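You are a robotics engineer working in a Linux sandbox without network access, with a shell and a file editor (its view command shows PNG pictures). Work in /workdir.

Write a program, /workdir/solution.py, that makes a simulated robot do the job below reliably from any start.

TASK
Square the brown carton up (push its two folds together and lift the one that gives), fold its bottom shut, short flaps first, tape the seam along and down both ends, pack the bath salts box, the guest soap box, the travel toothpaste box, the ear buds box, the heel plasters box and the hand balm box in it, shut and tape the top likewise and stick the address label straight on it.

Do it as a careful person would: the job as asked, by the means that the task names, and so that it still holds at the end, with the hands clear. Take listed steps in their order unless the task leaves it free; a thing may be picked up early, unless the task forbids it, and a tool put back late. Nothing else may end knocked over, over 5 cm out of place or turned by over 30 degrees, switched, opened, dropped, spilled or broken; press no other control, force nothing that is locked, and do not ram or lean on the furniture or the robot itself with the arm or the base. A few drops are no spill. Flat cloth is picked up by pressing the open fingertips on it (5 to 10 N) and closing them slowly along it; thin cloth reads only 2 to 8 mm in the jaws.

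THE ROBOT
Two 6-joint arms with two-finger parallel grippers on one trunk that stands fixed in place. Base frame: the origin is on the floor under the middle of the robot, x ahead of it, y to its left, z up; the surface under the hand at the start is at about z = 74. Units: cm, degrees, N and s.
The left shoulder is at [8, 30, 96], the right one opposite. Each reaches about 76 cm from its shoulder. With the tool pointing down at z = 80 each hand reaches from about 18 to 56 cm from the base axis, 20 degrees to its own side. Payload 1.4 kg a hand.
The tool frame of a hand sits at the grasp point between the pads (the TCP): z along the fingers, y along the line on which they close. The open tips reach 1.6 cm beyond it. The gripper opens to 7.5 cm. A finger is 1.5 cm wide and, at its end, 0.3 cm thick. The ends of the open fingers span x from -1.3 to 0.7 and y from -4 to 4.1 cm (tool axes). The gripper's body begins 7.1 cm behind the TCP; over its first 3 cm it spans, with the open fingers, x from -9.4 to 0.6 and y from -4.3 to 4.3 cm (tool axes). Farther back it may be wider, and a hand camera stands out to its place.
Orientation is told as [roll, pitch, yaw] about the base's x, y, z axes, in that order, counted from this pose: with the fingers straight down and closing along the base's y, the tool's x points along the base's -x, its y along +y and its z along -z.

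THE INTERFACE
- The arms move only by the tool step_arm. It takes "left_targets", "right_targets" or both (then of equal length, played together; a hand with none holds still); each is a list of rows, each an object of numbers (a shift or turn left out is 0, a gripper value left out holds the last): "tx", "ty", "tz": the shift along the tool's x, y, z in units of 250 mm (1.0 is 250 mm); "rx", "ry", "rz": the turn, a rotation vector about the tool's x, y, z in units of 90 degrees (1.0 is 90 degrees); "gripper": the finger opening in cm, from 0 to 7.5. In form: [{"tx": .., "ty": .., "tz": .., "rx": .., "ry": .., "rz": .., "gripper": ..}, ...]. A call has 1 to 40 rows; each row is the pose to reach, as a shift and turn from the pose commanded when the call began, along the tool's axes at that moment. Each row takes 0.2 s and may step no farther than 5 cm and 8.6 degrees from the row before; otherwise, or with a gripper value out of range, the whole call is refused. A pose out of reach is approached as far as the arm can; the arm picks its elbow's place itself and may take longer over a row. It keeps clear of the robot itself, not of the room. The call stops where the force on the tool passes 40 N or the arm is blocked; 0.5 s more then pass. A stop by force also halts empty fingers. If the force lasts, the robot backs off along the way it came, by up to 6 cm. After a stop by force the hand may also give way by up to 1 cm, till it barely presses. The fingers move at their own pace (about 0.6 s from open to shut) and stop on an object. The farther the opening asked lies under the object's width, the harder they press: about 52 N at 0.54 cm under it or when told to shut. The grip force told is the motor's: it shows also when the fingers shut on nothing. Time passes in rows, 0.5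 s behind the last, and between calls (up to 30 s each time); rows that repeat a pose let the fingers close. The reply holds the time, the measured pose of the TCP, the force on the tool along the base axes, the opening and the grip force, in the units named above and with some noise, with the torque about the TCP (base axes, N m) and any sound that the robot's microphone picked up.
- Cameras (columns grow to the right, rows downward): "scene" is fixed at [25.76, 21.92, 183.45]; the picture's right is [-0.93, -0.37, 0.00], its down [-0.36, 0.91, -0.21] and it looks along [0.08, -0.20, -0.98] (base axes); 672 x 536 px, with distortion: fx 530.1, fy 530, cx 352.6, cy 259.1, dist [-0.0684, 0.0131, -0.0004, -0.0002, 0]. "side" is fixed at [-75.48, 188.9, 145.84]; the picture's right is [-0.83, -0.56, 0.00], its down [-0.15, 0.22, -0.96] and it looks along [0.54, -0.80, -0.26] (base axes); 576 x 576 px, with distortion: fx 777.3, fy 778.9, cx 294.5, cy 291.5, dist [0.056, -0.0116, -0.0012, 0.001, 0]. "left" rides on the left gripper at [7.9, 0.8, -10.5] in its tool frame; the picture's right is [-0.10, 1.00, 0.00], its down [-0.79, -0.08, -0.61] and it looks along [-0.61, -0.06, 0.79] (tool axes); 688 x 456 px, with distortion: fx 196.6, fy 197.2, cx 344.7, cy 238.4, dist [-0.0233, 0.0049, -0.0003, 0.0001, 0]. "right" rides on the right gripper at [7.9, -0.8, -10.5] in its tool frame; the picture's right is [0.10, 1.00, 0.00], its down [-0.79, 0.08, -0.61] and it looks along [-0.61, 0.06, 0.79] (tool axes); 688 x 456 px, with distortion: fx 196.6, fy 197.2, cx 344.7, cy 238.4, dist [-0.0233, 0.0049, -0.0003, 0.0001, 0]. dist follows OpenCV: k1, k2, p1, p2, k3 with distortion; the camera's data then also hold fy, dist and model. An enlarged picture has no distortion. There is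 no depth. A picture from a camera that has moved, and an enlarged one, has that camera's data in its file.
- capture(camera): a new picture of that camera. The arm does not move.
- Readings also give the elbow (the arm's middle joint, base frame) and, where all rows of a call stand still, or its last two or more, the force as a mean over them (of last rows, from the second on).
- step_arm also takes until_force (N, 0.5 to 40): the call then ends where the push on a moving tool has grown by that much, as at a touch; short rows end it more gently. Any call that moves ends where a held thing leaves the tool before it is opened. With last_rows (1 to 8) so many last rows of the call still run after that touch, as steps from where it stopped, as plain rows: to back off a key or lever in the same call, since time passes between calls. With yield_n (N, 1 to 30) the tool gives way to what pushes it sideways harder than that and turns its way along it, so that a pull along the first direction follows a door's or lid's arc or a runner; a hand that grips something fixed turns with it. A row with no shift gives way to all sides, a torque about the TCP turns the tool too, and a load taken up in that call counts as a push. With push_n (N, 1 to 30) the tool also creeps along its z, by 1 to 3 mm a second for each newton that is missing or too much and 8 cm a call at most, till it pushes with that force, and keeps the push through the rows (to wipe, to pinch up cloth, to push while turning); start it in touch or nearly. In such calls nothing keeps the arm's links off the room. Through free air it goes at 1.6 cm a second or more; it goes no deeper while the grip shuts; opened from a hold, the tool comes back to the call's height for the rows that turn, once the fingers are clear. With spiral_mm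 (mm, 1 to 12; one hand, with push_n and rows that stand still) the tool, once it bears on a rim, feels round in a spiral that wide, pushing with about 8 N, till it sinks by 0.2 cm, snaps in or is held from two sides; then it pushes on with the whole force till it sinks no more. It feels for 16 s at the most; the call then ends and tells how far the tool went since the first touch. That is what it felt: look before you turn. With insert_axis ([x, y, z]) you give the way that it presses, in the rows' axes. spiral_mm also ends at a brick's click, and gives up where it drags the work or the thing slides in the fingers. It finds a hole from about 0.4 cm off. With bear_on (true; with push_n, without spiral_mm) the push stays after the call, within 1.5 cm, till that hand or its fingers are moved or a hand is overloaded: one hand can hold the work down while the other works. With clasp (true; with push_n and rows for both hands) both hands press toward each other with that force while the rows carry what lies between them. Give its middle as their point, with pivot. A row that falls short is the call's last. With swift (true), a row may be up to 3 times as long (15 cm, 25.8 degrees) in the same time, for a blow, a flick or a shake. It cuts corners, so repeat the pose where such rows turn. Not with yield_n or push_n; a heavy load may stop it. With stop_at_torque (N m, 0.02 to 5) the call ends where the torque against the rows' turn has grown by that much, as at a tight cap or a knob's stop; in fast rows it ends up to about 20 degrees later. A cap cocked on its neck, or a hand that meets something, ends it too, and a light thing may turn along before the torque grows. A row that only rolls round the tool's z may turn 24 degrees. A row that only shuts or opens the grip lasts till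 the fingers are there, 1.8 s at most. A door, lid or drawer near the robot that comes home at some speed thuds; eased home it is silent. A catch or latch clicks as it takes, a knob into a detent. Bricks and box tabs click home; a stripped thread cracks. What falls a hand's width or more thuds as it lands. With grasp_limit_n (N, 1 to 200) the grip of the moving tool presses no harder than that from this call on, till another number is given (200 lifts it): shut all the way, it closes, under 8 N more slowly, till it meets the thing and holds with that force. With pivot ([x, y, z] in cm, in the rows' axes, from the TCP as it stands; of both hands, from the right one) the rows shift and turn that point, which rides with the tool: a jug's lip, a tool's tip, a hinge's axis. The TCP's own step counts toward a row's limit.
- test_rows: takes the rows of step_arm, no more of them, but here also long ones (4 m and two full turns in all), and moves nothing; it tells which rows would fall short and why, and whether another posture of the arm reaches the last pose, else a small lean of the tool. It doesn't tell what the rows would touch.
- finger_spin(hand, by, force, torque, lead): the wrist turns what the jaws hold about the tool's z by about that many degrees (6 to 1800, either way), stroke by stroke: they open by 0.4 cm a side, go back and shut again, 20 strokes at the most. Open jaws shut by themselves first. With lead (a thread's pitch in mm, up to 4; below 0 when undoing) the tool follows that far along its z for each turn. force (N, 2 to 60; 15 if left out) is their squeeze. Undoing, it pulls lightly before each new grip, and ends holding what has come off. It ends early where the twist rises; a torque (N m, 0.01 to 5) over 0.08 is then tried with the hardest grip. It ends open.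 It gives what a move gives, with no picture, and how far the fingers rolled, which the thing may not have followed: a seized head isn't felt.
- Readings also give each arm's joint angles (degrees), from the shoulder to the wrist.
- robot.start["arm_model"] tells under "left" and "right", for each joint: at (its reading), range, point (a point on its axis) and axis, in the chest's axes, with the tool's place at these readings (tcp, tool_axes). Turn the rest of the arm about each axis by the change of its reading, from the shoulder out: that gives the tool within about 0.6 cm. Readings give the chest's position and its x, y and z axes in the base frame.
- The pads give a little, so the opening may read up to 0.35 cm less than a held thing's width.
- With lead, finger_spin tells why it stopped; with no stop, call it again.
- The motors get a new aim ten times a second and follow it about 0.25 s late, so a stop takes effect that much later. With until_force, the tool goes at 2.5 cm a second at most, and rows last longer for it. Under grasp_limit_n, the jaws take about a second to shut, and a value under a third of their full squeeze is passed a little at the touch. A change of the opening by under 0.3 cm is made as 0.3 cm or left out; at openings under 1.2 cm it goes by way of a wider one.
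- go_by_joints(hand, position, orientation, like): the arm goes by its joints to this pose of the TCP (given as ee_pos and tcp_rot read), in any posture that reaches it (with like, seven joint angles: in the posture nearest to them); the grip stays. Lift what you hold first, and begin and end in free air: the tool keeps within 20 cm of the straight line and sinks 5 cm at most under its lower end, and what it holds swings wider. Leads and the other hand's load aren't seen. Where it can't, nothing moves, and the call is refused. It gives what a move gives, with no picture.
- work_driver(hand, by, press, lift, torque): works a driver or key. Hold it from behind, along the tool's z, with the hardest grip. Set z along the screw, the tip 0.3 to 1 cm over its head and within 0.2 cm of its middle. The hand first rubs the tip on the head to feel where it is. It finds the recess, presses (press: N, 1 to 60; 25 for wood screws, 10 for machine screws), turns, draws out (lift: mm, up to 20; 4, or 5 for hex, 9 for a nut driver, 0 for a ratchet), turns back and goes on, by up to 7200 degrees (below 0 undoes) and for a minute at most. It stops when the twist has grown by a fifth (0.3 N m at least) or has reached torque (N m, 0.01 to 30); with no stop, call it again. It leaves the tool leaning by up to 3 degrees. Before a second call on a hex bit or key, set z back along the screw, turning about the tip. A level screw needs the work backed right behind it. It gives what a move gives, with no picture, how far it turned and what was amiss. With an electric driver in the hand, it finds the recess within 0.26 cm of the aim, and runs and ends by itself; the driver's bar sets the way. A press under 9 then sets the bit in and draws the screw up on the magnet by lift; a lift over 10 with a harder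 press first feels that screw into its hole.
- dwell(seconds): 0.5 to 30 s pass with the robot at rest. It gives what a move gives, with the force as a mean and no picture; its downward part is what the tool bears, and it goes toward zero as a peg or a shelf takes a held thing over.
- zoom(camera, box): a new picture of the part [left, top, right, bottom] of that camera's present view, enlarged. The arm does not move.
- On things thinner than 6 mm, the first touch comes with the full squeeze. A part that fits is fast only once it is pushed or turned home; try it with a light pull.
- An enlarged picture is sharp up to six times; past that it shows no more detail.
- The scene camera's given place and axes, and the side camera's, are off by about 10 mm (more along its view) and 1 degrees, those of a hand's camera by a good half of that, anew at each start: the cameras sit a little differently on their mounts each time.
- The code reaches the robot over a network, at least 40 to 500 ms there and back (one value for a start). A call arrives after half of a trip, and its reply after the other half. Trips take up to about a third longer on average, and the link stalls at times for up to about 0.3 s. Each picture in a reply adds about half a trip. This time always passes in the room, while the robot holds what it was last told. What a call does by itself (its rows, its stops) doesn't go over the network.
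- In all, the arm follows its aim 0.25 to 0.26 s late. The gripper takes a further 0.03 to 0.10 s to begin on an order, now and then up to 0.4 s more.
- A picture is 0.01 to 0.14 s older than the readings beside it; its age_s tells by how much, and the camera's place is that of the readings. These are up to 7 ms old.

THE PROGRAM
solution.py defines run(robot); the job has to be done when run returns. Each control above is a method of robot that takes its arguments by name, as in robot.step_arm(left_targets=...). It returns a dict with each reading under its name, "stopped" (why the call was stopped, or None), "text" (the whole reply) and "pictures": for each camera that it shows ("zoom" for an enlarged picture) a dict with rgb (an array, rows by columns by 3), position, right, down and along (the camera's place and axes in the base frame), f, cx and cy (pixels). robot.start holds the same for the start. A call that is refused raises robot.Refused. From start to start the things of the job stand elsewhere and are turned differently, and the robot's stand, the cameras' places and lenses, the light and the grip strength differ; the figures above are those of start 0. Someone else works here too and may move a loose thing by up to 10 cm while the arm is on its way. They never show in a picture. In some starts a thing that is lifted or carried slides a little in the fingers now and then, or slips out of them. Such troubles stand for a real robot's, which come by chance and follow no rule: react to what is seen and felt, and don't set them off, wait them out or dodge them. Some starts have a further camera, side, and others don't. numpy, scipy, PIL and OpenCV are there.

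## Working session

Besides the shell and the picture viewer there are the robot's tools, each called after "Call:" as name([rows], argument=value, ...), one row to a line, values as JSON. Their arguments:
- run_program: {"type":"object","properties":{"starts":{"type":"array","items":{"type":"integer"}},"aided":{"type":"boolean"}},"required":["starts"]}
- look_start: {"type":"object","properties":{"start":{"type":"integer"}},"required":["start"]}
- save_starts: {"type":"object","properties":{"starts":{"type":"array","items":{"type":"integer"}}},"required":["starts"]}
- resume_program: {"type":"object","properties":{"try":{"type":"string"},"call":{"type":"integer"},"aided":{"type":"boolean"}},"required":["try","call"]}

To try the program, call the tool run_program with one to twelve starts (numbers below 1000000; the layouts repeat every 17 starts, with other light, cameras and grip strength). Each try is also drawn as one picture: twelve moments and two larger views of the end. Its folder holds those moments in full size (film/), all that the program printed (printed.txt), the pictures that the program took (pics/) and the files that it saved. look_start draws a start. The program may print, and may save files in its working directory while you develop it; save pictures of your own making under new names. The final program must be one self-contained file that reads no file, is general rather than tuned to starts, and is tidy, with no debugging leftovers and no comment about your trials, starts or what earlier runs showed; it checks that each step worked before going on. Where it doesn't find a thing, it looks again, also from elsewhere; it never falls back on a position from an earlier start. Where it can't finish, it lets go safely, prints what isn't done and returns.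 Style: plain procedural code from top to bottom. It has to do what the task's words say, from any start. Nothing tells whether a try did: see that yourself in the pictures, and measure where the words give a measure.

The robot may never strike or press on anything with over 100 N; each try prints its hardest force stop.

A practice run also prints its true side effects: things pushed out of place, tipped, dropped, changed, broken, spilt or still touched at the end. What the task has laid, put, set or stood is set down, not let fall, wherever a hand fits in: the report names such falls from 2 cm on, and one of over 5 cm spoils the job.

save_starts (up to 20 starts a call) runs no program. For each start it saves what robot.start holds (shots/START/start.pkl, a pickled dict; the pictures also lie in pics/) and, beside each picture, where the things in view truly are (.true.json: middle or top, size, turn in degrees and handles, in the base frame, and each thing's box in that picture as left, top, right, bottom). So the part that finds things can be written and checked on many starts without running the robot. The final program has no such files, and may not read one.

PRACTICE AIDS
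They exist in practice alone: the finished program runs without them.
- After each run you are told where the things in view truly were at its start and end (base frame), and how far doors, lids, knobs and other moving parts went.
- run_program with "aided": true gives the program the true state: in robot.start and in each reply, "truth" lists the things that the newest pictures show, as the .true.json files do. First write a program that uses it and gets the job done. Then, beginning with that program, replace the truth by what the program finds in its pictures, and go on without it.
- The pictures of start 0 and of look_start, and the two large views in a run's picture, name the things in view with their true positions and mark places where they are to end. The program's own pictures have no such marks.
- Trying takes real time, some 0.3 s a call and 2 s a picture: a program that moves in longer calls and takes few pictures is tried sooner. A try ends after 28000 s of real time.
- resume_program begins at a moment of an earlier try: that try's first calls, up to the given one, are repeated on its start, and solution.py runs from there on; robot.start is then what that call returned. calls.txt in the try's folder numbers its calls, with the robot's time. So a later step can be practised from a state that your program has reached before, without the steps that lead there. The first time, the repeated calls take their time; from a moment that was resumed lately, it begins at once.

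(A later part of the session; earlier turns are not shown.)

Call:
run_program(starts=[74,76,94,81,83,68,72,70,80,78,90,82], aided=true)

```text
start 74: the program ran to its end; ended at 2379 s after 1018 calls; force stops 0; side effects: none; picture: runs/121_start74/film.png
truly, at the start (base frame, cm): brown carton middle [50.0, -4.4, 74.2], turned -92.0 degrees; bath salts box middle [39.8, 28.4, 76.0], turned 125.0 degrees; brown carton inside top [45.6, -4.2, 81.8], turned -92.0 degrees; guest soap box middle [41.3, 15.3, 75.5], turned 130.0 degrees; travel toothpaste box middle [68.9, 14.8, 75.4], turned 177.0 degrees; ear buds box middle [71.3, -19.7, 75.9], turned 28.0 degrees; heel plasters box middle [56.3, 19.3, 75.2], turned -32.0 degrees; hand balm box middle [47.2, -37.6, 76.0], turned 87.0 degrees; address label middle [67.0, 29.2, 81.5], turned -86.0 degrees; brown carton back bottom flap middle [40.6, -19.0, 75.1], turned to 0.0 degrees (shut 90.0, open 0.0); brown carton front bottom flap middle [41.2, -4.1, 74.2], turned to 0.0 degrees (shut 90.0, open 0.0); brown carton left bottom flap middle [41.7, -0.6, 74.8], turned to 0.0 degrees (shut 90.0, open 0.0); brown carton right bottom flap middle [40.9, -22.6, 74.4], turned to -0.0 degrees (shut 90.0, open 0.0); brown carton back wall middle [49.5, -19.4, 75.1], turned to 178.0 degrees (shut 90.0, open 0.0); brown carton left wall middle [50.2, -0.9, 74.8], turned to 2.0 degrees (shut 90.0, open 0.0); brown carton right wall middle [49.4, -22.9, 74.4], turned to 2.0 degrees (shut 90.0, open 0.0)
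truly, at the end (base frame, cm): brown carton middle [51.5, -0.3, 79.2], turned -33.0 degrees; bath salts box middle [47.8, -3.8, 76.6], turned -37.0 degrees; brown carton inside top [47.4, -6.8, 74.8], turned -33.0 degrees; guest soap box middle [52.1, -12.3, 76.2], turned 142.0 degrees; travel toothpaste box middle [42.2, -7.6, 76.1], turned -31.0 degrees; ear buds box middle [48.8, -4.6, 80.4], turned 57.0 degrees; heel plasters box middle [55.7, -7.2, 75.9], turned -29.0 degrees; hand balm box middle [44.8, -11.0, 79.6], turned 147.0 degrees; address label middle [49.3, -3.1, 84.5], turned -123.0 degrees; brown carton back wall middle [43.7, -13.5, 79.2], turned to 91.9 degrees (shut 90.0, open 0.0); brown carton back top flap middle [45.7, -10.3, 84.3], turned to 90.3 degrees (shut 90.0, open 0.0); red tape gun middle [51.6, -49.7, 76.9], turned -4.0 degrees; brown carton right top flap middle [53.8, -11.0, 83.9], turned to 90.0 degrees (shut 90.0, open 0.0); brown carton left top flap middle [41.5, -2.8, 83.9], turned to 90.0 degrees (shut 90.0, open 0.0); brown carton right wall middle [57.0, -12.9, 79.2], turned to 88.1 degrees (shut 90.0, open 0.0); brown carton back bottom flap middle [45.7, -10.3, 74.2], turned to 90.0 degrees (shut 90.0, open 0.0)
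truly, parts that move: brown carton back bottom flap turns from 90 (shut) to 0 (open) degrees: 0 at the start, -11.1 to 90.4 on the way, 90 at the end; brown carton front bottom flap turns from 90 (shut) to 0 (open) degrees: 0 at the start, -0.9 to 90.3 on the way, 90 at the end; brown carton left bottom flap turns from 90 (shut) to 0 (open) degrees: 0 at the start, 0 to 149.5 on the way, 89.7 at the end; brown carton right bottom flap turns from 90 (shut) to 0 (open) degrees: -0 at the start, -0 to 149.5 on the way, 89.7 at the end; brown carton back wall turns from 90 (shut) to 0 (open) degrees: 178 at the start, 46.8 to 178 on the way, 91.9 at the end; brown carton left wall turns from 90 (shut) to 0 (open) degrees: 2 at the start, 2 to 133.2 on the way, 88.1 at the end; brown carton right wall turns from 90 (shut) to 0 (open) degrees: 2 at the start, 2 to 133.2 on the way, 88.1 at the end; brown carton left top flap turns from 90 (shut) to 0 (open) degrees: 0 at the start, 0 to 131.1 on the way, 90 at the end
ALL DONE

start 76: the program ran to its end; ended at 2369 s after 971 calls; force stops 0; side effects: none; picture: runs/121_start76/film.png
truly, at the start (base frame, cm): brown carton middle [49.9, -10.3, 74.2], turned -87.0 degrees; bath salts box middle [37.7, 11.4, 76.0], turned 80.0 degrees; brown carton inside top [45.4, -10.5, 81.8], turned -87.0 degrees; guest soap box middle [50.4, 34.3, 75.5], turned -117.0 degrees; travel toothpaste box middle [64.3, 13.2, 75.4], turned 22.0 degrees; ear buds box middle [68.9, -38.0, 75.9], turned 48.0 degrees; heel plasters box middle [69.1, -12.6, 75.2], turned -173.0 degrees; hand balm box middle [50.2, -40.0, 76.0], turned 30.0 degrees; address label middle [62.8, 25.8, 81.5], turned -65.0 degrees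; brown carton back bottom flap middle [41.8, -25.7, 75.1], turned to 0.0 degrees (shut 90.0, open 0.0); brown carton front bottom flap middle [41.0, -10.8, 74.2], turned to 0.0 degrees (shut 90.0, open 0.0); brown carton right bottom flap middle [42.4, -29.2, 74.4], turned to -0.0 degrees (shut 90.0, open 0.0); brown carton left bottom flap middle [41.2, -7.2, 74.8], turned to 0.0 degrees (shut 90.0, open 0.0); brown carton back wall middle [50.7, -25.3, 75.1], turned to 178.0 degrees (shut 90.0, open 0.0); brown carton right wall middle [50.9, -28.8, 74.4], turned to 2.0 degrees (shut 90.0, open 0.0); brown carton left wall middle [49.7, -6.8, 74.8], turned to 2.0 degrees (shut 90.0, open 0.0)
truly, at the end (base frame, cm): brown carton middle [50.3, -11.1, 79.2], turned -64.0 degrees; bath salts box middle [45.7, -12.0, 76.6], turned -66.0 degrees; brown carton inside top [43.5, -14.5, 74.8], turned -64.0 degrees; guest soap box middle [44.6, -21.7, 76.2], turned 110.0 degrees; travel toothpaste box middle [38.7, -11.7, 76.1], turned 116.0 degrees; ear buds box middle [68.9, -38.0, 75.9], turned 48.0 degrees; heel plasters box middle [49.9, -19.4, 75.9], turned 116.0 degrees; hand balm box middle [39.1, -16.6, 79.6], turned 116.0 degrees; address label middle [62.8, 25.8, 81.5], turned -65.0 degrees; brown carton left top flap middle [38.9, -5.3, 87.7], turned to 9.7 degrees (shut 90.0, open 0.0); brown carton back top flap middle [36.9, -18.5, 88.1], turned to -0.0 degrees (shut 90.0, open 0.0); brown carton left wall middle [38.6, -4.7, 79.2], turned to 87.4 degrees (shut 90.0, open 0.0); brown carton front top flap middle [50.4, -11.0, 88.1], turned to -1.1 degrees (shut 90.0, open 0.0); brown carton back wall middle [36.9, -18.5, 79.2], turned to 92.6 degrees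 (shut 90.0, open 0.0); brown carton left bottom flap middle [40.5, -8.1, 74.6], turned to 89.9 degrees (shut 90.0, open 0.0); brown carton back bottom flap middle [40.3, -16.8, 74.2], turned to 90.2 degrees (shut 90.0, open 0.0)
truly, parts that move: brown carton back bottom flap turns from 90 (shut) to 0 (open) degrees: 0 at the start, -11.6 to 90.3 on the way, 90.2 at the end; brown carton front bottom flap turns from 90 (shut) to 0 (open) degrees: 0 at the start, -0.7 to 90.3 on the way, 90.1 at the end; brown carton right bottom flap turns from 90 (shut) to 0 (open) degrees: -0 at the start, -0 to 150.2 on the way, 89.9 at the end; brown carton left bottom flap turns from 90 (shut) to 0 (open) degrees: 0 at the start, 0 to 145.4 on the way, 89.9 at the end; brown carton back wall turns from 90 (shut) to 0 (open) degrees: 178 at the start, 47.3 to 178 on the way, 92.6 at the end; brown carton right wall turns from 90 (shut) to 0 (open) degrees: 2 at the start, 2 to 132.7 on the way, 87.4 at the end; brown carton left wall turns from 90 (shut) to 0 (open) degrees: 2 at the start, 2 to 132.7 on the way, 87.4 at the end; brown carton left top flap turns from 90 (shut) to 0 (open) degrees: 0 at the start, 0 to 28.6 on the way, 9.7 at the end
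683 pack the hand balm box Trouble: the hand balm box is not seen in its slot
724 pack the hand balm box Trouble: the hand balm box is nowhere to be seen
735 pack the hand balm box Trouble: a move was stopped
771 pack the hand balm box Trouble: the hand balm box is nowhere to be seen
801 pack the hand balm box Trouble: the hand balm box is nowhere to be seen
837 pack the hand balm box Trouble: the hand balm box is nowhere to be seen
868 pack the hand balm box Trouble: the hand balm box is nowhere to be seen
904 pack the hand balm box Trouble: the hand balm box is nowhere to be seen
935 pack the hand balm box Trouble: the hand balm box is nowhere to be seen
971 pack the hand balm box Trouble: the hand balm box is nowhere to be seen
GAVE UP pack the hand balm box

start 94: the program ran to its end; ended at 2133 s after 918 calls; force stops 0; side effects: none; picture: runs/121_start94/film.png
truly, at the start (base frame, cm): brown carton middle [40.7, -9.2, 74.2], turned -97.0 degrees; bath salts box middle [35.6, 24.6, 76.0], turned 100.0 degrees; brown carton inside top [36.3, -8.6, 81.8], turned -97.0 degrees; guest soap box middle [64.8, 3.6, 75.5], turned -128.0 degrees; travel toothpaste box middle [42.5, 38.5, 75.4], turned 46.0 degrees; ear buds box middle [59.1, -33.4, 75.9], turned -145.0 degrees; heel plasters box middle [36.3, 8.7, 75.2], turned 22.0 degrees; hand balm box middle [32.0, -40.3, 76.0], turned -104.0 degrees; address label middle [58.5, 24.9, 81.5], turned -98.0 degrees; brown carton back bottom flap middle [30.0, -22.9, 75.1], turned to 0.0 degrees (shut 90.0, open 0.0); brown carton front bottom flap middle [31.9, -8.0, 74.2], turned to 0.0 degrees (shut 90.0, open 0.0); brown carton right bottom flap middle [29.9, -26.4, 74.4], turned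 to -0.0 degrees (shut 90.0, open 0.0); brown carton back wall middle [38.8, -24.1, 75.1], turned to 178.0 degrees (shut 90.0, open 0.0); brown carton left bottom flap middle [32.8, -4.6, 74.8], turned to 0.0 degrees (shut 90.0, open 0.0); brown carton right wall middle [38.3, -27.6, 74.4], turned to 2.0 degrees (shut 90.0, open 0.0); brown carton left wall middle [41.2, -5.7, 74.8], turned to 2.0 degrees (shut 90.0, open 0.0)
truly, at the end (base frame, cm): brown carton middle [52.7, -0.8, 79.2], turned -27.0 degrees; bath salts box middle [49.9, -4.4, 76.6], turned 155.0 degrees; brown carton inside top [49.2, -7.6, 74.8], turned -27.0 degrees; guest soap box middle [53.7, -13.2, 76.2], turned 151.0 degrees; travel toothpaste box middle [44.1, -8.9, 76.1], turned 150.0 degrees; ear buds box middle [50.2, -6.0, 80.4], turned -118.0 degrees; heel plasters box middle [57.2, -8.3, 75.9], turned -26.0 degrees; hand balm box middle [46.9, -11.8, 79.6], turned 153.0 degrees; address label middle [50.5, -4.4, 84.5], turned -119.0 degrees; brown carton back wall middle [46.2, -14.7, 79.2], turned to 92.5 degrees (shut 90.0, open 0.0); brown carton back top flap middle [48.0, -11.3, 84.3], turned to 90.1 degrees (shut 90.0, open 0.0); brown carton right top flap middle [56.0, -11.3, 83.9], turned to 90.1 degrees (shut 90.0, open 0.0); label feeder middle [61.1, 24.6, 77.7], turned -98.0 degrees; brown carton left top flap middle [43.0, -4.2, 83.9], turned to 90.0 degrees (shut 90.0, open 0.0); brown carton back bottom flap middle [48.0, -11.3, 74.2], turned to 90.0 degrees (shut 90.0, open 0.0); brown carton front top flap middle [51.0, -4.2, 84.3], turned to 90.3 degrees (shut 90.0, open 0.0)
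truly, parts that move: brown carton back bottom flap turns from 90 (shut) to 0 (open) degrees: 0 at the start, -11.8 to 90.4 on the way, 90 at the end; brown carton front bottom flap turns from 90 (shut) to 0 (open) degrees: 0 at the start, -1.4 to 90.4 on the way, 90 at the end; brown carton right bottom flap turns from 90 (shut) to 0 (open) degrees: -0 at the start, -0 to 147.6 on the way, 89.7 at the end; brown carton back wall turns from 90 (shut) to 0 (open) degrees: 178 at the start, 46.1 to 178 on the way, 92.5 at the end; brown carton left bottom flap turns from 90 (shut) to 0 (open) degrees: 0 at the start, -0.4 to 152.9 on the way, 89.7 at the end; brown carton right wall turns from 90 (shut) to 0 (open) degrees: 2 at the start, 2 to 133.9 on the way, 87.5 at the end; brown carton left wall turns from 90 (shut) to 0 (open) degrees: 2 at the start, 2 to 133.9 on the way, 87.5 at the end; brown carton left top flap turns from 90 (shut) to 0 (open) degrees: 0 at the start, 0 to 145.4 on the way, 90 at the end
111 make room Trouble: the ear buds box has moved
ALL DONE

start 81: the program ran to its end; ended at 2895 s after 1131 calls; force stops 0; side effects: parcel label is still touched; picture: runs/121_start81/film.png
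truly, at the start (base frame, cm): brown carton middle [39.3, -1.3, 74.2], turned -77.0 degrees; bath salts box middle [36.5, 36.9, 76.0], turned -139.0 degrees; brown carton inside top [34.9, -2.3, 81.8], turned -77.0 degrees; guest soap box middle [45.5, 24.9, 75.5], turned 130.0 degrees; travel toothpaste box middle [65.3, 3.5, 75.4], turned -91.0 degrees; ear buds box middle [66.1, -13.7, 75.9], turned -32.0 degrees; heel plasters box middle [52.5, 38.8, 75.2], turned 90.0 degrees; hand balm box middle [47.6, -33.8, 76.0], turned -98.0 degrees; address label middle [66.6, 25.9, 81.5], turned -119.0 degrees; brown carton front bottom flap middle [30.6, -3.4, 74.2], turned to 0.0 degrees (shut 90.0, open 0.0); brown carton left bottom flap middle [30.2, 0.2, 74.8], turned to 0.0 degrees (shut 90.0, open 0.0); brown carton left wall middle [38.5, 2.1, 74.8], turned to 2.0 degrees (shut 90.0, open 0.0); brown carton back bottom flap middle [34.1, -17.9, 75.1], turned to 0.0 degrees (shut 90.0, open 0.0); brown carton left top flap middle [46.7, 4.1, 74.8], turned to 0.0 degrees (shut 90.0, open 0.0); brown carton right bottom flap middle [35.3, -21.3, 74.4], turned to -0.0 degrees (shut 90.0, open 0.0); brown carton back wall middle [42.7, -15.9, 75.1], turned to 178.0 degrees (shut 90.0, open 0.0)
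truly, at the end (base frame, cm): brown carton middle [52.3, -1.3, 79.2], turned -27.0 degrees; bath salts box middle [49.1, -5.0, 76.6], turned -32.0 degrees; brown carton inside top [48.8, -8.1, 74.8], turned -27.0 degrees; guest soap box middle [53.8, -13.5, 76.2], turned 146.0 degrees; travel toothpaste box middle [43.3, -9.6, 76.1], turned 151.0 degrees; ear buds box middle [49.6, -6.0, 80.4], turned -116.0 degrees; heel plasters box middle [56.8, -8.3, 75.9], turned -29.0 degrees; hand balm box middle [46.5, -12.2, 79.6], turned 154.0 degrees; address label middle [39.0, 31.7, 94.6], turned -42.0 degrees; red tape gun middle [43.0, -55.1, 76.9], turned 37.0 degrees; brown carton back wall middle [45.8, -15.2, 79.2], turned to 91.8 degrees (shut 90.0, open 0.0); brown carton back top flap middle [47.5, -11.8, 84.3], turned to 90.0 degrees (shut 90.0, open 0.0); brown carton right top flap middle [55.6, -11.7, 83.9], turned to 89.8 degrees (shut 90.0, open 0.0); brown carton left top flap middle [42.5, -4.8, 83.9], turned to 89.8 degrees (shut 90.0, open 0.0); brown carton back bottom flap middle [47.5, -11.8, 74.2], turned to 90.0 degrees (shut 90.0, open 0.0); brown carton front top flap middle [50.6, -4.7, 84.3], turned to 90.1 degrees (shut 90.0, open 0.0)
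truly, parts that move: brown carton front bottom flap turns from 90 (shut) to 0 (open) degrees: 0 at the start, -1.5 to 90.4 on the way, 90 at the end; brown carton left bottom flap turns from 90 (shut) to 0 (open) degrees: 0 at the start, -0.3 to 153.1 on the way, 89.7 at the end; brown carton left wall turns from 90 (shut) to 0 (open) degrees: 2 at the start, 2 to 134.9 on the way, 88.2 at the end; brown carton back bottom flap turns from 90 (shut) to 0 (open) degrees: 0 at the start, -11.8 to 90.3 on the way, 90 at the end; brown carton left top flap turns from 90 (shut) to 0 (open) degrees: 0 at the start, 0 to 131.2 on the way, 89.8 at the end; brown carton right bottom flap turns from 90 (shut) to 0 (open) degrees: -0 at the start, -0 to 147.7 on the way, 89.7 at the end; brown carton back wall turns from 90 (shut) to 0 (open) degrees: 178 at the start, 45.1 to 178 on the way, 91.8 at the end; brown carton right wall turns from 90 (shut) to 0 (open) degrees: 2 at the start, 2 to 134.9 on the way, 88.2 at the end
94 make room Trouble: the hand balm box has moved
922 stick the label on Trouble: the label stayed on the feeder
972 stick the label on Trouble: the label is nowhere to be seen
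1022 stick the label on Trouble: the label is nowhere to be seen
1072 stick the label on Trouble: the label is nowhere to be seen
1122 stick the label on Trouble: the label is nowhere to be seen
GAVE UP stick the label on

start 83: the program ran to its end; ended at 2682 s after 999 calls; force stops 0; side effects: none; picture: runs/121_start83/film.png
truly, at the start (base frame, cm): brown carton middle [43.4, 7.9, 74.2], turned -93.0 degrees; bath salts box middle [34.0, 47.4, 76.0], turned 15.0 degrees; brown carton inside top [38.9, 8.2, 81.8], turned -93.0 degrees; guest soap box middle [42.6, 27.7, 75.5], turned -23.0 degrees; travel toothpaste box middle [54.3, 49.5, 75.4], turned -22.0 degrees; ear buds box middle [67.0, -2.9, 75.9], turned -99.0 degrees; heel plasters box middle [42.6, 38.6, 75.2], turned 9.0 degrees; hand balm box middle [62.5, -12.2, 76.0], turned -179.0 degrees; address label middle [56.1, 34.1, 81.5], turned -115.0 degrees; brown carton back bottom flap middle [33.7, -6.6, 75.1], turned to 0.0 degrees (shut 90.0, open 0.0); brown carton right bottom flap middle [33.9, -10.1, 74.4], turned to -0.0 degrees (shut 90.0, open 0.0); brown carton back wall middle [42.6, -7.0, 75.1], turned to 178.0 degrees (shut 90.0, open 0.0); brown carton front bottom flap middle [34.5, 8.4, 74.2], turned to 0.0 degrees (shut 90.0, open 0.0); brown carton right wall middle [42.4, -10.6, 74.4], turned to 2.0 degrees (shut 90.0, open 0.0); brown carton left bottom flap middle [35.1, 11.9, 74.8], turned to 0.0 degrees (shut 90.0, open 0.0); brown carton left wall middle [43.6, 11.4, 74.8], turned to 2.0 degrees (shut 90.0, open 0.0)
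truly, at the end (base frame, cm): brown carton middle [52.6, -1.2, 79.2], turned -27.0 degrees; bath salts box middle [49.4, -4.8, 76.6], turned -33.0 degrees; brown carton inside top [49.2, -8.0, 74.8], turned -27.0 degrees; guest soap box middle [54.7, -12.3, 76.2], turned -33.0 degrees; travel toothpaste box middle [43.9, -8.2, 76.1], turned 152.0 degrees; ear buds box middle [50.2, -5.4, 80.4], turned -119.0 degrees; heel plasters box middle [57.4, -7.6, 75.9], turned -29.0 degrees; hand balm box middle [46.9, -12.3, 79.5], turned 153.0 degrees; address label middle [51.0, -4.2, 84.5], turned -116.0 degrees; red tape gun middle [46.4, -42.1, 76.9], turned -1.0 degrees; brown carton back wall middle [46.2, -15.1, 79.2], turned to 92.0 degrees (shut 90.0, open 0.0); brown carton back top flap middle [47.9, -11.7, 84.3], turned to 90.1 degrees (shut 90.0, open 0.0); label feeder middle [58.5, 33.0, 77.7], turned -115.0 degrees; brown carton right top flap middle [55.9, -11.6, 83.9], turned to 90.0 degrees (shut 90.0, open 0.0); brown carton left top flap middle [42.9, -4.7, 83.9], turned to 90.0 degrees (shut 90.0, open 0.0); brown carton back bottom flap middle [47.9, -11.7, 74.2], turned to 90.0 degrees (shut 90.0, open 0.0)
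truly, parts that move: brown carton back bottom flap turns from 90 (shut) to 0 (open) degrees: 0 at the start, -11.5 to 90.3 on the way, 90 at the end; brown carton right bottom flap turns from 90 (shut) to 0 (open) degrees: -0 at the start, -0 to 149.3 on the way, 89.7 at the end; brown carton back wall turns from 90 (shut) to 0 (open) degrees: 178 at the start, 45.7 to 178 on the way, 92 at the end; brown carton front bottom flap turns from 90 (shut) to 0 (open) degrees: 0 at the start, -0.6 to 90.3 on the way, 90 at the end; brown carton right wall turns from 90 (shut) to 0 (open) degrees: 2 at the start, 2 to 134.3 on the way, 88 at the end; brown carton left bottom flap turns from 90 (shut) to 0 (open) degrees: 0 at the start, -0.1 to 144.9 on the way, 89.7 at the end; brown carton left wall turns from 90 (shut) to 0 (open) degrees: 2 at the start, 2 to 134.3 on the way, 88 at the end; brown carton left top flap turns from 90 (shut) to 0 (open) degrees: 0 at the start, 0 to 131.2 on the way, 90 at the end
154 square the carton up Trouble: a place is out of reach
569 pack the travel toothpaste box Trouble: the travel toothpaste box is not seen in its slot
603 pack the travel toothpaste box Trouble: the travel toothpaste box is nowhere to be seen
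613 pack the guest soap box Trouble: a move was stopped
728 pack the ear buds box Trouble: the ear buds box has slid in the fingers
ALL DONE

start 68: the program ran to its end; ended at 2422 s after 1020 calls; force stops 0; side effects: none; picture: runs/121_start68/film.png
truly, at the start (base frame, cm): brown carton middle [39.8, 4.5, 74.2], turned -59.0 degrees; bath salts box middle [43.3, 26.3, 76.0], turned -60.0 degrees; brown carton inside top [36.0, 2.2, 81.8], turned -59.0 degrees; guest soap box middle [31.6, 27.5, 75.5], turned -6.0 degrees; travel toothpaste box middle [60.0, 16.1, 75.4], turned -26.0 degrees; ear buds box middle [63.2, 4.4, 75.9], turned 141.0 degrees; heel plasters box middle [38.9, 44.4, 75.2], turned 6.0 degrees; hand balm box middle [27.3, -25.2, 76.0], turned 65.0 degrees; address label middle [63.1, 33.4, 81.5], turned -91.0 degrees; brown carton left bottom flap middle [30.7, 3.1, 74.8], turned to 0.0 degrees (shut 90.0, open 0.0); brown carton front bottom flap middle [32.2, -0.1, 74.2], turned to 0.0 degrees (shut 90.0, open 0.0); brown carton back bottom flap middle [40.0, -12.9, 75.1], turned to 0.0 degrees (shut 90.0, open 0.0); brown carton left wall middle [38.0, 7.5, 74.8], turned to 2.0 degrees (shut 90.0, open 0.0); brown carton left top flap middle [45.3, 11.9, 74.8], turned to 0.0 degrees (shut 90.0, open 0.0); brown carton back wall middle [47.6, -8.3, 75.1], turned to 178.0 degrees (shut 90.0, open 0.0); brown carton front top flap middle [47.4, 9.1, 74.2], turned to 0.0 degrees (shut 90.0, open 0.0)
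truly, at the end (base frame, cm): brown carton middle [52.7, -0.6, 79.2], turned -33.0 degrees; bath salts box middle [49.4, -4.1, 76.6], turned 148.0 degrees; brown carton inside top [48.5, -7.0, 74.8], turned -33.0 degrees; guest soap box middle [52.7, -12.9, 76.2], turned -32.0 degrees; travel toothpaste box middle [42.8, -7.5, 76.1], turned 148.0 degrees; ear buds box middle [50.0, -4.9, 80.4], turned -124.0 degrees; heel plasters box middle [56.7, -7.9, 75.9], turned -32.0 degrees; hand balm box middle [46.1, -10.7, 79.6], turned -32.0 degrees; address label middle [50.4, -4.0, 84.5], turned -123.0 degrees; red tape gun middle [48.9, -29.0, 76.9], turned -10.0 degrees; brown carton back wall middle [44.8, -13.8, 79.2], turned to 92.4 degrees (shut 90.0, open 0.0); brown carton back top flap middle [46.9, -10.6, 84.3], turned to 90.3 degrees (shut 90.0, open 0.0); brown carton right top flap middle [54.8, -11.4, 83.9], turned to 90.0 degrees (shut 90.0, open 0.0); label feeder middle [65.7, 33.4, 77.7], turned -91.0 degrees; brown carton left top flap middle [42.7, -3.0, 83.9], turned to 90.0 degrees (shut 90.0, open 0.0); brown carton back bottom flap middle [46.9, -10.6, 74.2], turned to 90.0 degrees (shut 90.0, open 0.0)
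truly, parts that move: brown carton left bottom flap turns from 90 (shut) to 0 (open) degrees: 0 at the start, -0.7 to 152.9 on the way, 89.7 at the end; brown carton front bottom flap turns from 90 (shut) to 0 (open) degrees: 0 at the start, -1.2 to 90.4 on the way, 90 at the end; brown carton back bottom flap turns from 90 (shut) to 0 (open) degrees: 0 at the start, -11.9 to 90.3 on the way, 90 at the end; brown carton left wall turns from 90 (shut) to 0 (open) degrees: 2 at the start, 2 to 134.9 on the way, 87.6 at the end; brown carton left top flap turns from 90 (shut) to 0 (open) degrees: 0 at the start, 0 to 146.3 on the way, 90 at the end; brown carton back wall turns from 90 (shut) to 0 (open) degrees: 178 at the start, 45.1 to 178 on the way, 92.4 at the end; brown carton front top flap turns from 90 (shut) to 0 (open) degrees: 0 at the start, -1.8 to 90.3 on the way, 90.3 at the end; brown carton back top flap turns from 90 (shut) to 0 (open) degrees: 0 at the start, -3.7 to 90.3 on the way, 90.3 at the end
ALL DONE

start 72: the program ran to its end; ended at 2223 s after 949 calls; force stops 0; side effects: travel toothpaste box was let fall 2 cm into its place; picture: runs/121_start72/film.png
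truly, at the start (base frame, cm): brown carton middle [41.7, 0.3, 74.2], turned -63.0 degrees; bath salts box middle [36.9, 39.8, 76.0], turned -112.0 degrees; brown carton inside top [37.7, -1.7, 81.8], turned -63.0 degrees; guest soap box middle [38.3, 29.3, 75.5], turned 3.0 degrees; travel toothpaste box middle [63.6, 15.8, 75.4], turned 111.0 degrees; ear buds box middle [60.9, -27.8, 75.9], turned -164.0 degrees; heel plasters box middle [52.5, 19.9, 75.2], turned 0.0 degrees; hand balm box middle [34.5, -29.7, 76.0], turned -136.0 degrees; address label middle [60.7, 33.7, 81.5], turned -106.0 degrees; brown carton front bottom flap middle [33.7, -3.7, 74.2], turned to 0.0 degrees (shut 90.0, open 0.0); brown carton left bottom flap middle [32.5, -0.3, 74.8], turned to 0.0 degrees (shut 90.0, open 0.0); brown carton back bottom flap middle [40.5, -17.1, 75.1], turned to 0.0 degrees (shut 90.0, open 0.0); brown carton left wall middle [40.1, 3.5, 74.8], turned to 2.0 degrees (shut 90.0, open 0.0); brown carton back wall middle [48.4, -13.1, 75.1], turned to 178.0 degrees (shut 90.0, open 0.0); brown carton left top flap middle [47.7, 7.3, 74.8], turned to 0.0 degrees (shut 90.0, open 0.0); brown carton front top flap middle [49.6, 4.3, 74.2], turned to 0.0 degrees (shut 90.0, open 0.0)
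truly, at the end (base frame, cm): brown carton middle [52.1, -1.4, 79.2], turned -29.0 degrees; bath salts box middle [49.2, -4.8, 76.6], turned -27.0 degrees; brown carton inside top [48.4, -8.1, 74.8], turned -29.0 degrees; guest soap box middle [53.1, -13.5, 76.2], turned -29.0 degrees; travel toothpaste box middle [43.9, -8.4, 76.1], turned -37.0 degrees; ear buds box middle [49.3, -5.8, 80.4], turned -121.0 degrees; heel plasters box middle [56.6, -8.4, 75.9], turned -28.0 degrees; hand balm box middle [46.1, -11.8, 79.6], turned -29.0 degrees; address label middle [50.2, -5.0, 84.6], turned -119.0 degrees; red tape gun middle [50.0, -44.4, 76.9], turned -1.0 degrees; brown carton back wall middle [45.2, -15.1, 79.2], turned to 92.4 degrees (shut 90.0, open 0.0); brown carton back top flap middle [47.0, -11.8, 84.3], turned to 90.2 degrees (shut 90.0, open 0.0); brown carton right top flap middle [55.0, -11.9, 83.9], turned to 90.1 degrees (shut 90.0, open 0.0); brown carton left top flap middle [42.2, -4.5, 83.9], turned to 90.0 degrees (shut 90.0, open 0.0); label feeder middle [63.2, 33.0, 77.7], turned -106.0 degrees; brown carton back bottom flap middle [47.0, -11.8, 74.2], turned to 90.0 degrees (shut 90.0, open 0.0)
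truly, parts that move: brown carton front bottom flap turns from 90 (shut) to 0 (open) degrees: 0 at the start, -1.3 to 90.3 on the way, 90 at the end; brown carton left bottom flap turns from 90 (shut) to 0 (open) degrees: 0 at the start, -0.4 to 144.2 on the way, 89.7 at the end; brown carton back bottom flap turns from 90 (shut) to 0 (open) degrees: 0 at the start, -11.2 to 90.3 on the way, 90 at the end; brown carton left wall turns from 90 (shut) to 0 (open) degrees: 2 at the start, 2 to 135 on the way, 87.6 at the end; brown carton back wall turns from 90 (shut) to 0 (open) degrees: 178 at the start, 45 to 178 on the way, 92.4 at the end; brown carton left top flap turns from 90 (shut) to 0 (open) degrees: 0 at the start, 0 to 144.9 on the way, 90 at the end; brown carton front top flap turns from 90 (shut) to 0 (open) degrees: 0 at the start, -2.3 to 90.3 on the way, 90.3 at the end; brown carton back top flap turns from 90 (shut) to 0 (open) degrees: 0 at the start, -3.7 to 90.3 on the way, 90.2 at the end
97 make room Trouble: the hand balm box has moved
ALL DONE

start 70: the program ran to its end; ended at 2547 s after 1097 calls; force stops 0; side effects: none; picture: runs/121_start70/film.png
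truly, at the start (base frame, cm): brown carton middle [49.2, -9.2, 74.2], turned -91.0 degrees; bath salts box middle [39.9, 29.5, 76.0], turned -13.0 degrees; brown carton inside top [44.8, -9.1, 81.8], turned -91.0 degrees; guest soap box middle [36.9, 13.5, 75.5], turned 115.0 degrees; travel toothpaste box middle [67.2, 0.0, 75.4], turned -96.0 degrees; ear buds box middle [66.8, -37.4, 75.9], turned 73.0 degrees; heel plasters box middle [55.6, 15.0, 75.2], turned -94.0 degrees; hand balm box middle [42.9, -38.8, 76.0], turned 71.0 degrees; address label middle [64.7, 18.4, 81.5], turned -80.0 degrees; brown carton back bottom flap middle [40.1, -24.0, 75.1], turned to 0.0 degrees (shut 90.0, open 0.0); brown carton right bottom flap middle [40.5, -27.6, 74.4], turned to -0.0 degrees (shut 90.0, open 0.0); brown carton left bottom flap middle [40.8, -5.6, 74.8], turned to 0.0 degrees (shut 90.0, open 0.0); brown carton back wall middle [49.0, -24.2, 75.1], turned to 178.0 degrees (shut 90.0, open 0.0); brown carton front bottom flap middle [40.3, -9.1, 74.2], turned to 0.0 degrees (shut 90.0, open 0.0); brown carton right wall middle [49.0, -27.7, 74.4], turned to 2.0 degrees (shut 90.0, open 0.0); brown carton left wall middle [49.3, -5.7, 74.8], turned to 2.0 degrees (shut 90.0, open 0.0)
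truly, at the end (base frame, cm): brown carton middle [52.2, 0.3, 79.2], turned -33.0 degrees; bath salts box middle [48.8, -2.2, 76.6], turned 148.0 degrees; brown carton inside top [48.0, -6.1, 74.8], turned -33.0 degrees; guest soap box middle [52.9, -11.1, 76.2], turned 139.0 degrees; travel toothpaste box middle [42.6, -6.1, 76.1], turned -32.0 degrees; ear buds box middle [49.3, -4.2, 80.4], turned 56.0 degrees; heel plasters box middle [56.4, -6.6, 75.9], turned -33.0 degrees; hand balm box middle [45.1, -10.0, 79.5], turned -33.0 degrees; address label middle [50.2, -3.1, 84.5], turned -123.0 degrees; brown carton back wall middle [44.2, -12.8, 79.2], turned to 92.0 degrees (shut 90.0, open 0.0); brown carton back top flap middle [46.3, -9.6, 84.3], turned to 90.3 degrees (shut 90.0, open 0.0); red tape gun middle [49.4, -55.9, 76.9], turned -20.0 degrees; brown carton right top flap middle [54.3, -10.4, 83.9], turned to 90.0 degrees (shut 90.0, open 0.0); brown carton right wall middle [57.6, -12.4, 79.2], turned to 88.0 degrees (shut 90.0, open 0.0); brown carton left top flap middle [42.1, -2.1, 83.9], turned to 90.0 degrees (shut 90.0, open 0.0); brown carton back bottom flap middle [46.3, -9.6, 74.2], turned to 90.0 degrees (shut 90.0, open 0.0)
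truly, parts that move: brown carton back bottom flap turns from 90 (shut) to 0 (open) degrees: 0 at the start, -11.3 to 90.4 on the way, 90 at the end; brown carton right bottom flap turns from 90 (shut) to 0 (open) degrees: -0 at the start, -0 to 150.9 on the way, 89.7 at the end; brown carton left bottom flap turns from 90 (shut) to 0 (open) degrees: 0 at the start, -0.4 to 151.6 on the way, 89.7 at the end; brown carton back wall turns from 90 (shut) to 0 (open) degrees: 178 at the start, 45.2 to 178 on the way, 92 at the end; brown carton front bottom flap turns from 90 (shut) to 0 (open) degrees: 0 at the start, -1.4 to 90.4 on the way, 90 at the end; brown carton right wall turns from 90 (shut) to 0 (open) degrees: 2 at the start, 2 to 134.8 on the way, 88 at the end; brown carton left wall turns from 90 (shut) to 0 (open) degrees: 2 at the start, 2 to 134.8 on the way, 88 at the end; brown carton left top flap turns from 90 (shut) to 0 (open) degrees: 0 at the start, 0 to 131.1 on the way, 90 at the end
697 pack the bath salts box Trouble: the bath salts box has slid in the fingers
725 pack the bath salts box Trouble: the bath salts box has slid in the fingers
753 pack the bath salts box Trouble: the bath salts box has slid in the fingers
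ALL DONE

start 80: the program ran to its end; ended at 2242 s after 929 calls; force stops 0; side effects: none; picture: runs/121_start80/film.png
truly, at the start (base frame, cm): bath salts box middle [36.9, 27.2, 76.0], turned 73.0 degrees; brown carton inside top [44.5, 7.5, 81.8], turned -90.0 degrees; guest soap box middle [41.4, 49.0, 75.5], turned 18.0 degrees; travel toothpaste box middle [69.6, 23.5, 75.4], turned -2.0 degrees; ear buds box middle [66.8, -0.1, 75.9], turned -74.0 degrees; heel plasters box middle [47.0, 23.4, 75.2], turned -113.0 degrees; hand balm box middle [69.6, -22.5, 76.0], turned 86.0 degrees; address label middle [61.5, 37.5, 81.5], turned -90.0 degrees; brown carton left bottom flap middle [40.5, 11.0, 74.8], turned to 0.0 degrees (shut 90.0, open 0.0); brown carton front bottom flap middle [40.1, 7.5, 74.2], turned to 0.0 degrees (shut 90.0, open 0.0); brown carton left wall middle [49.0, 11.0, 74.8], turned to 2.0 degrees (shut 90.0, open 0.0); brown carton back bottom flap middle [40.1, -7.5, 75.1], turned to 0.0 degrees (shut 90.0, open 0.0); brown carton right bottom flap middle [40.5, -11.0, 74.4], turned to -0.0 degrees (shut 90.0, open 0.0); brown carton back wall middle [49.0, -7.5, 75.1], turned to 178.0 degrees (shut 90.0, open 0.0); brown carton left top flap middle [57.5, 11.0, 74.8], turned to 0.0 degrees (shut 90.0, open 0.0); brown carton right wall middle [49.0, -11.0, 74.4], turned to 2.0 degrees (shut 90.0, open 0.0)
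truly, at the end (base frame, cm): brown carton middle [52.5, -1.1, 79.2], turned -27.0 degrees; bath salts box middle [49.3, -4.6, 76.6], turned 148.0 degrees; brown carton inside top [49.0, -7.9, 74.8], turned -27.0 degrees; guest soap box middle [54.0, -12.9, 76.2], turned -35.0 degrees; travel toothpaste box middle [43.8, -8.9, 76.1], turned 152.0 degrees; ear buds box middle [50.0, -5.5, 80.4], turned 61.0 degrees; heel plasters box middle [57.0, -7.8, 75.9], turned 149.0 degrees; hand balm box middle [46.5, -12.2, 79.6], turned -27.0 degrees; address label middle [50.4, -4.4, 84.6], turned -118.0 degrees; red tape gun middle [52.5, -37.2, 76.9], turned 4.0 degrees; brown carton back wall middle [45.8, -15.0, 79.2], turned to 91.8 degrees (shut 90.0, open 0.0); brown carton back top flap middle [47.6, -11.6, 84.3], turned to 90.3 degrees (shut 90.0, open 0.0); brown carton right top flap middle [55.7, -11.5, 83.9], turned to 90.0 degrees (shut 90.0, open 0.0); label feeder middle [64.1, 37.5, 77.7], turned -90.0 degrees; brown carton left top flap middle [42.7, -4.6, 83.9], turned to 90.0 degrees (shut 90.0, open 0.0); brown carton back bottom flap middle [47.6, -11.6, 74.2], turned to 90.0 degrees (shut 90.0, open 0.0)
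truly, parts that move: brown carton left bottom flap turns from 90 (shut) to 0 (open) degrees: 0 at the start, -0.2 to 143.7 on the way, 89.7 at the end; brown carton front bottom flap turns from 90 (shut) to 0 (open) degrees: 0 at the start, -0.5 to 90.3 on the way, 90 at the end; brown carton left wall turns from 90 (shut) to 0 (open) degrees: 2 at the start, 2 to 135 on the way, 88.2 at the end; brown carton back bottom flap turns from 90 (shut) to 0 (open) degrees: 0 at the start, -11.5 to 90.3 on the way, 90 at the end; brown carton right bottom flap turns from 90 (shut) to 0 (open) degrees: -0 at the start, -0 to 149.1 on the way, 89.7 at the end; brown carton back wall turns from 90 (shut) to 0 (open) degrees: 178 at the start, 45 to 178 on the way, 91.8 at the end; brown carton left top flap turns from 90 (shut) to 0 (open) degrees: 0 at the start, 0 to 131.1 on the way, 90 at the end; brown carton right wall turns from 90 (shut) to 0 (open) degrees: 2 at the start, 2 to 135 on the way, 88.2 at the end
solution.py:3073: RuntimeWarning: invalid value encountered in arccos
  return f"(hd {heading_of(z):.0f} lean {np.degrees(np.arccos(-z[2])):.0f} q {joints_at(hand, P)[3:].round(0)})"
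ALL DONE

start 78: the program ran to its end; ended at 2180 s after 947 calls; force stops 0; side effects: none; picture: runs/121_start78/film.png
truly, at the start (base frame, cm): brown carton middle [30.2, -1.0, 74.2], turned -58.0 degrees; bath salts box middle [20.2, 40.5, 76.0], turned -99.0 degrees; brown carton inside top [26.4, -3.4, 81.8], turned -58.0 degrees; guest soap box middle [32.1, 34.9, 75.5], turned 103.0 degrees; travel toothpaste box middle [48.5, 16.3, 75.4], turned -30.0 degrees; ear buds box middle [52.0, 3.3, 75.9], turned 9.0 degrees; heel plasters box middle [22.9, 21.3, 75.2], turned -113.0 degrees; hand balm box middle [52.2, -30.2, 76.0], turned -179.0 degrees; address label middle [45.9, 34.7, 81.5], turned -82.0 degrees; brown carton left bottom flap middle [21.1, -2.6, 74.8], turned to 0.0 degrees (shut 90.0, open 0.0); brown carton left wall middle [28.3, 2.0, 74.8], turned to 2.0 degrees (shut 90.0, open 0.0); brown carton front bottom flap middle [22.7, -5.7, 74.2], turned to 0.0 degrees (shut 90.0, open 0.0); brown carton left top flap middle [35.5, 6.5, 74.8], turned to 0.0 degrees (shut 90.0, open 0.0); label feeder middle [48.5, 35.1, 77.7], turned -82.0 degrees; brown carton back bottom flap middle [30.7, -18.4, 75.1], turned to 0.0 degrees (shut 90.0, open 0.0); brown carton back wall middle [38.2, -13.6, 75.1], turned to 178.0 degrees (shut 90.0, open 0.0)
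truly, at the end (base frame, cm): brown carton middle [51.1, -0.6, 79.2], turned -28.0 degrees; bath salts box middle [47.6, -4.3, 76.6], turned -30.0 degrees; brown carton inside top [47.5, -7.4, 74.8], turned -28.0 degrees; guest soap box middle [52.7, -12.4, 76.2], turned -33.0 degrees; travel toothpaste box middle [41.7, -8.4, 76.1], turned 153.0 degrees; ear buds box middle [48.7, -5.4, 80.4], turned 62.0 degrees; heel plasters box middle [55.7, -7.1, 75.9], turned 149.0 degrees; hand balm box middle [45.1, -11.7, 79.6], turned -28.0 degrees; address label middle [49.4, -4.0, 84.5], turned -118.0 degrees; red tape gun middle [38.6, -45.3, 76.9], turned 12.0 degrees; label feeder middle [48.5, 35.1, 77.7], turned -82.0 degrees; brown carton back wall middle [44.4, -14.4, 79.2], turned to 92.0 degrees (shut 90.0, open 0.0); brown carton back top flap middle [46.2, -11.0, 84.3], turned to 90.3 degrees (shut 90.0, open 0.0); brown carton right top flap middle [54.2, -11.0, 83.9], turned to 90.0 degrees (shut 90.0, open 0.0); brown carton left top flap middle [41.3, -4.0, 83.9], turned to 90.0 degrees (shut 90.0, open 0.0); brown carton back bottom flap middle [46.2, -11.0, 74.2], turned to 90.0 degrees (shut 90.0, open 0.0)
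truly, parts that move: brown carton left bottom flap turns from 90 (shut) to 0 (open) degrees: 0 at the start, 0 to 151.4 on the way, 89.7 at the end; brown carton left wall turns from 90 (shut) to 0 (open) degrees: 2 at the start, 2 to 134.8 on the way, 88 at the end; brown carton front bottom flap turns from 90 (shut) to 0 (open) degrees: 0 at the start, -1.1 to 90.4 on the way, 90 at the end; brown carton left top flap turns from 90 (shut) to 0 (open) degrees: 0 at the start, 0 to 131.5 on the way, 90 at the end; brown carton back bottom flap turns from 90 (shut) to 0 (open) degrees: 0 at the start, -12.1 to 90.4 on the way, 90 at the end; brown carton back wall turns from 90 (shut) to 0 (open) degrees: 178 at the start, 45.2 to 178 on the way, 92 at the end; brown carton front top flap turns from 90 (shut) to 0 (open) degrees: 0 at the start, -0.1 to 90.3 on the way, 90.3 at the end; brown carton back top flap turns from 90 (shut) to 0 (open) degrees: 0 at the start, -3.1 to 90.3 on the way, 90.3 at the end
ALL DONE

start 90: the program ran to its end; ended at 3141 s after 1345 calls; force stops 0; side effects: parcel back bottom is still touched; parcel front bottom is still touched; picture: runs/121_start90/film.png
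truly, at the start (base frame, cm): brown carton middle [50.3, 3.5, 74.2], turned -90.0 degrees; bath salts box middle [52.3, 31.6, 76.0], turned -140.0 degrees; brown carton inside top [45.8, 3.5, 81.8], turned -90.0 degrees; guest soap box middle [43.6, 20.6, 75.5], turned 149.0 degrees; travel toothpaste box middle [70.2, 3.2, 75.4], turned -93.0 degrees; ear buds box middle [60.4, -30.4, 75.9], turned 28.0 degrees; heel plasters box middle [54.5, 46.1, 75.2], turned -149.0 degrees; hand balm box middle [46.7, -31.2, 76.0], turned -75.0 degrees; address label middle [69.8, 25.5, 81.5], turned -74.0 degrees; brown carton back bottom flap middle [41.3, -11.5, 75.1], turned to 0.0 degrees (shut 90.0, open 0.0); brown carton right bottom flap middle [41.7, -15.0, 74.4], turned to -0.0 degrees (shut 90.0, open 0.0); brown carton front bottom flap middle [41.4, 3.5, 74.2], turned to 0.0 degrees (shut 90.0, open 0.0); brown carton left bottom flap middle [41.8, 7.0, 74.8], turned to 0.0 degrees (shut 90.0, open 0.0); brown carton back wall middle [50.2, -11.5, 75.1], turned to 178.0 degrees (shut 90.0, open 0.0); brown carton left wall middle [50.3, 7.0, 74.8], turned to 2.0 degrees (shut 90.0, open 0.0); brown carton back top flap middle [59.1, -11.5, 75.1], turned to 0.0 degrees (shut 90.0, open 0.0)
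truly, at the end (base frame, cm): brown carton middle [23.2, 32.9, 82.5], turned 0.0 degrees; bath salts box middle [25.7, 26.4, 76.4], turned 0.0 degrees; brown carton inside top [19.1, 25.2, 80.7], turned 0.0 degrees; guest soap box middle [23.2, 20.6, 75.0], turned -180.0 degrees; travel toothpaste box middle [20.5, 23.5, 80.6], turned 91.0 degrees; ear buds box middle [27.3, 20.7, 79.3], turned 4.0 degrees; heel plasters box middle [23.1, 26.0, 74.5], turned -180.0 degrees; hand balm box middle [28.0, 20.9, 74.8], turned 180.0 degrees; address label middle [69.8, 25.5, 81.5], turned -74.0 degrees; brown carton front top flap middle [27.9, 36.7, 84.6], turned to -89.5 degrees (shut 90.0, open 0.0); brown carton left wall middle [18.6, 25.2, 92.7], turned to 90.0 degrees (shut 90.0, open 0.0); brown carton front bottom flap middle [18.5, 29.1, 80.5], turned to 89.4 degrees (shut 90.0, open 0.0); brown carton left bottom flap middle [15.9, 25.2, 87.4], turned to 89.7 degrees (shut 90.0, open 0.0); brown carton left top flap middle [26.1, 25.1, 92.5], turned to 57.6 degrees (shut 90.0, open 0.0); red tape gun middle [44.4, -51.1, 76.9], turned 58.0 degrees; brown carton back bottom flap middle [18.5, 21.3, 80.5], turned to 89.4 degrees (shut 90.0, open 0.0)
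truly, parts that move: brown carton back bottom flap turns from 90 (shut) to 0 (open) degrees: 0 at the start, -10.9 to 90.4 on the way, 89.4 at the end; brown carton right bottom flap turns from 90 (shut) to 0 (open) degrees: -0 at the start, -0 to 149.3 on the way, 89.7 at the end; brown carton front bottom flap turns from 90 (shut) to 0 (open) degrees: 0 at the start, -1.2 to 90.4 on the way, 89.4 at the end; brown carton left bottom flap turns from 90 (shut) to 0 (open) degrees: 0 at the start, -0.3 to 150.6 on the way, 89.7 at the end; brown carton back wall turns from 90 (shut) to 0 (open) degrees: 178 at the start, 46 to 178 on the way, 89.5 at the end; brown carton left wall turns from 90 (shut) to 0 (open) degrees: 2 at the start, 2 to 134 on the way, 90 at the end; brown carton back top flap turns from 90 (shut) to 0 (open) degrees: 0 at the start, -62.4 to 8.6 on the way, -13.3 at the end; brown carton left top flap turns from 90 (shut) to 0 (open) degrees: 0 at the start, 0 to 99 on the way, 57.6 at the end
solution.py:3073: RuntimeWarning: invalid value encountered in arccos
  return f"(hd {heading_of(z):.0f} lean {np.degrees(np.arccos(-z[2])):.0f} q {joints_at(hand, P)[3:].round(0)})"
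777 fold the short top flaps Trouble: the short flaps do not stay down
814 fold the short top flaps Trouble: the short flaps do not stay down
936 fold the long top flaps Trouble: the long flaps stand too far open
1135 tape the top Trouble: a move was stopped
1137 tape the top Trouble: a place is out of reach
1165 tape the top Trouble: the carton is not to be made out
1187 tape the top Trouble: the carton is not to be made out
1210 tape the top Trouble: the carton is not to be made out
1232 tape the top Trouble: the carton is not to be made out
1255 tape the top Trouble: the carton is not to be made out
1277 tape the top Trouble: the carton is not to be made out
1300 tape the top Trouble: the carton is not to be made out
1322 tape the top Trouble: the carton is not to be made out
1345 tape the top Trouble: the carton is not to be made out
GAVE UP tape the top

start 82: the program ran to its end; ended at 2315 s after 966 calls; force stops 0; side effects: none; picture: runs/121_start82/film.png
truly, at the start (base frame, cm): brown carton middle [47.3, 5.4, 74.2], turned -97.0 degrees; bath salts box middle [37.7, 39.7, 76.0], turned -99.0 degrees; brown carton inside top [42.8, 5.9, 81.8], turned -97.0 degrees; guest soap box middle [46.0, 24.3, 75.5], turned -84.0 degrees; travel toothpaste box middle [71.0, 6.9, 75.4], turned -80.0 degrees; ear buds box middle [68.3, -11.0, 75.9], turned -83.0 degrees; heel plasters box middle [52.8, 37.1, 75.2], turned -124.0 degrees; hand balm box middle [39.4, -26.5, 76.0], turned -43.0 degrees; address label middle [71.3, 28.5, 81.5], turned -103.0 degrees; brown carton back bottom flap middle [36.6, -8.4, 75.1], turned to 0.0 degrees (shut 90.0, open 0.0); brown carton left bottom flap middle [39.3, 9.9, 74.8], turned to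 0.0 degrees (shut 90.0, open 0.0); brown carton front bottom flap middle [38.4, 6.5, 74.2], turned to 0.0 degrees (shut 90.0, open 0.0); brown carton back wall middle [45.5, -9.5, 75.1], turned to 178.0 degrees (shut 90.0, open 0.0); brown carton left wall middle [47.7, 8.9, 74.8], turned to 2.0 degrees (shut 90.0, open 0.0); brown carton left top flap middle [56.1, 7.9, 74.8], turned to 0.0 degrees (shut 90.0, open 0.0); brown carton back top flap middle [54.3, -10.5, 75.1], turned to 0.0 degrees (shut 90.0, open 0.0)
truly, at the end (base frame, cm): brown carton middle [52.4, -1.3, 79.2], turned -29.0 degrees; bath salts box middle [49.0, -4.8, 76.6], turned -32.0 degrees; brown carton inside top [48.7, -8.0, 74.8], turned -29.0 degrees; guest soap box middle [54.2, -12.7, 76.2], turned 148.0 degrees; travel toothpaste box middle [43.5, -8.4, 76.2], turned 154.0 degrees; ear buds box middle [49.9, -5.5, 80.4], turned -117.0 degrees; heel plasters box middle [57.1, -7.3, 75.9], turned 152.0 degrees; hand balm box middle [46.5, -12.3, 79.2], turned 151.0 degrees; address label middle [50.5, -5.0, 84.5], turned -119.0 degrees; brown carton back wall middle [45.6, -15.1, 79.2], turned to 92.6 degrees (shut 90.0, open 0.0); brown carton back top flap middle [47.5, -11.7, 84.3], turned to 90.1 degrees (shut 90.0, open 0.0); red tape gun middle [51.7, -46.5, 76.9], turned -2.0 degrees; brown carton right top flap middle [55.4, -11.8, 83.9], turned to 90.0 degrees (shut 90.0, open 0.0); brown carton left top flap middle [42.6, -4.5, 83.9], turned to 90.0 degrees (shut 90.0, open 0.0); brown carton back bottom flap middle [47.5, -11.7, 74.2], turned to 90.0 degrees (shut 90.0, open 0.0); brown carton front top flap middle [50.6, -4.6, 84.3], turned to 90.3 degrees (shut 90.0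, open 0.0)
truly, parts that move: brown carton back bottom flap turns from 90 (shut) to 0 (open) degrees: 0 at the start, -11.6 to 90.3 on the way, 90 at the end; brown carton left bottom flap turns from 90 (shut) to 0 (open) degrees: 0 at the start, 0 to 147.9 on the way, 89.7 at the end; brown carton front bottom flap turns from 90 (shut) to 0 (open) degrees: 0 at the start, -1.2 to 90.3 on the way, 90 at the end; brown carton back wall turns from 90 (shut) to 0 (open) degrees: 178 at the start, 45 to 178 on the way, 92.6 at the end; brown carton left wall turns from 90 (shut) to 0 (open) degrees: 2 at the start, 2 to 135 on the way, 87.4 at the end; brown carton left top flap turns from 90 (shut) to 0 (open) degrees: 0 at the start, 0 to 131.1 on the way, 90 at the end; brown carton back top flap turns from 90 (shut) to 0 (open) degrees: 0 at the start, -4.7 to 90.3 on the way, 90.1 at the end; brown carton front top flap turns from 90 (shut) to 0 (open) degrees: 0 at the start, -1.7 to 90.3 on the way, 90.3 at the end
ALL DONE
```

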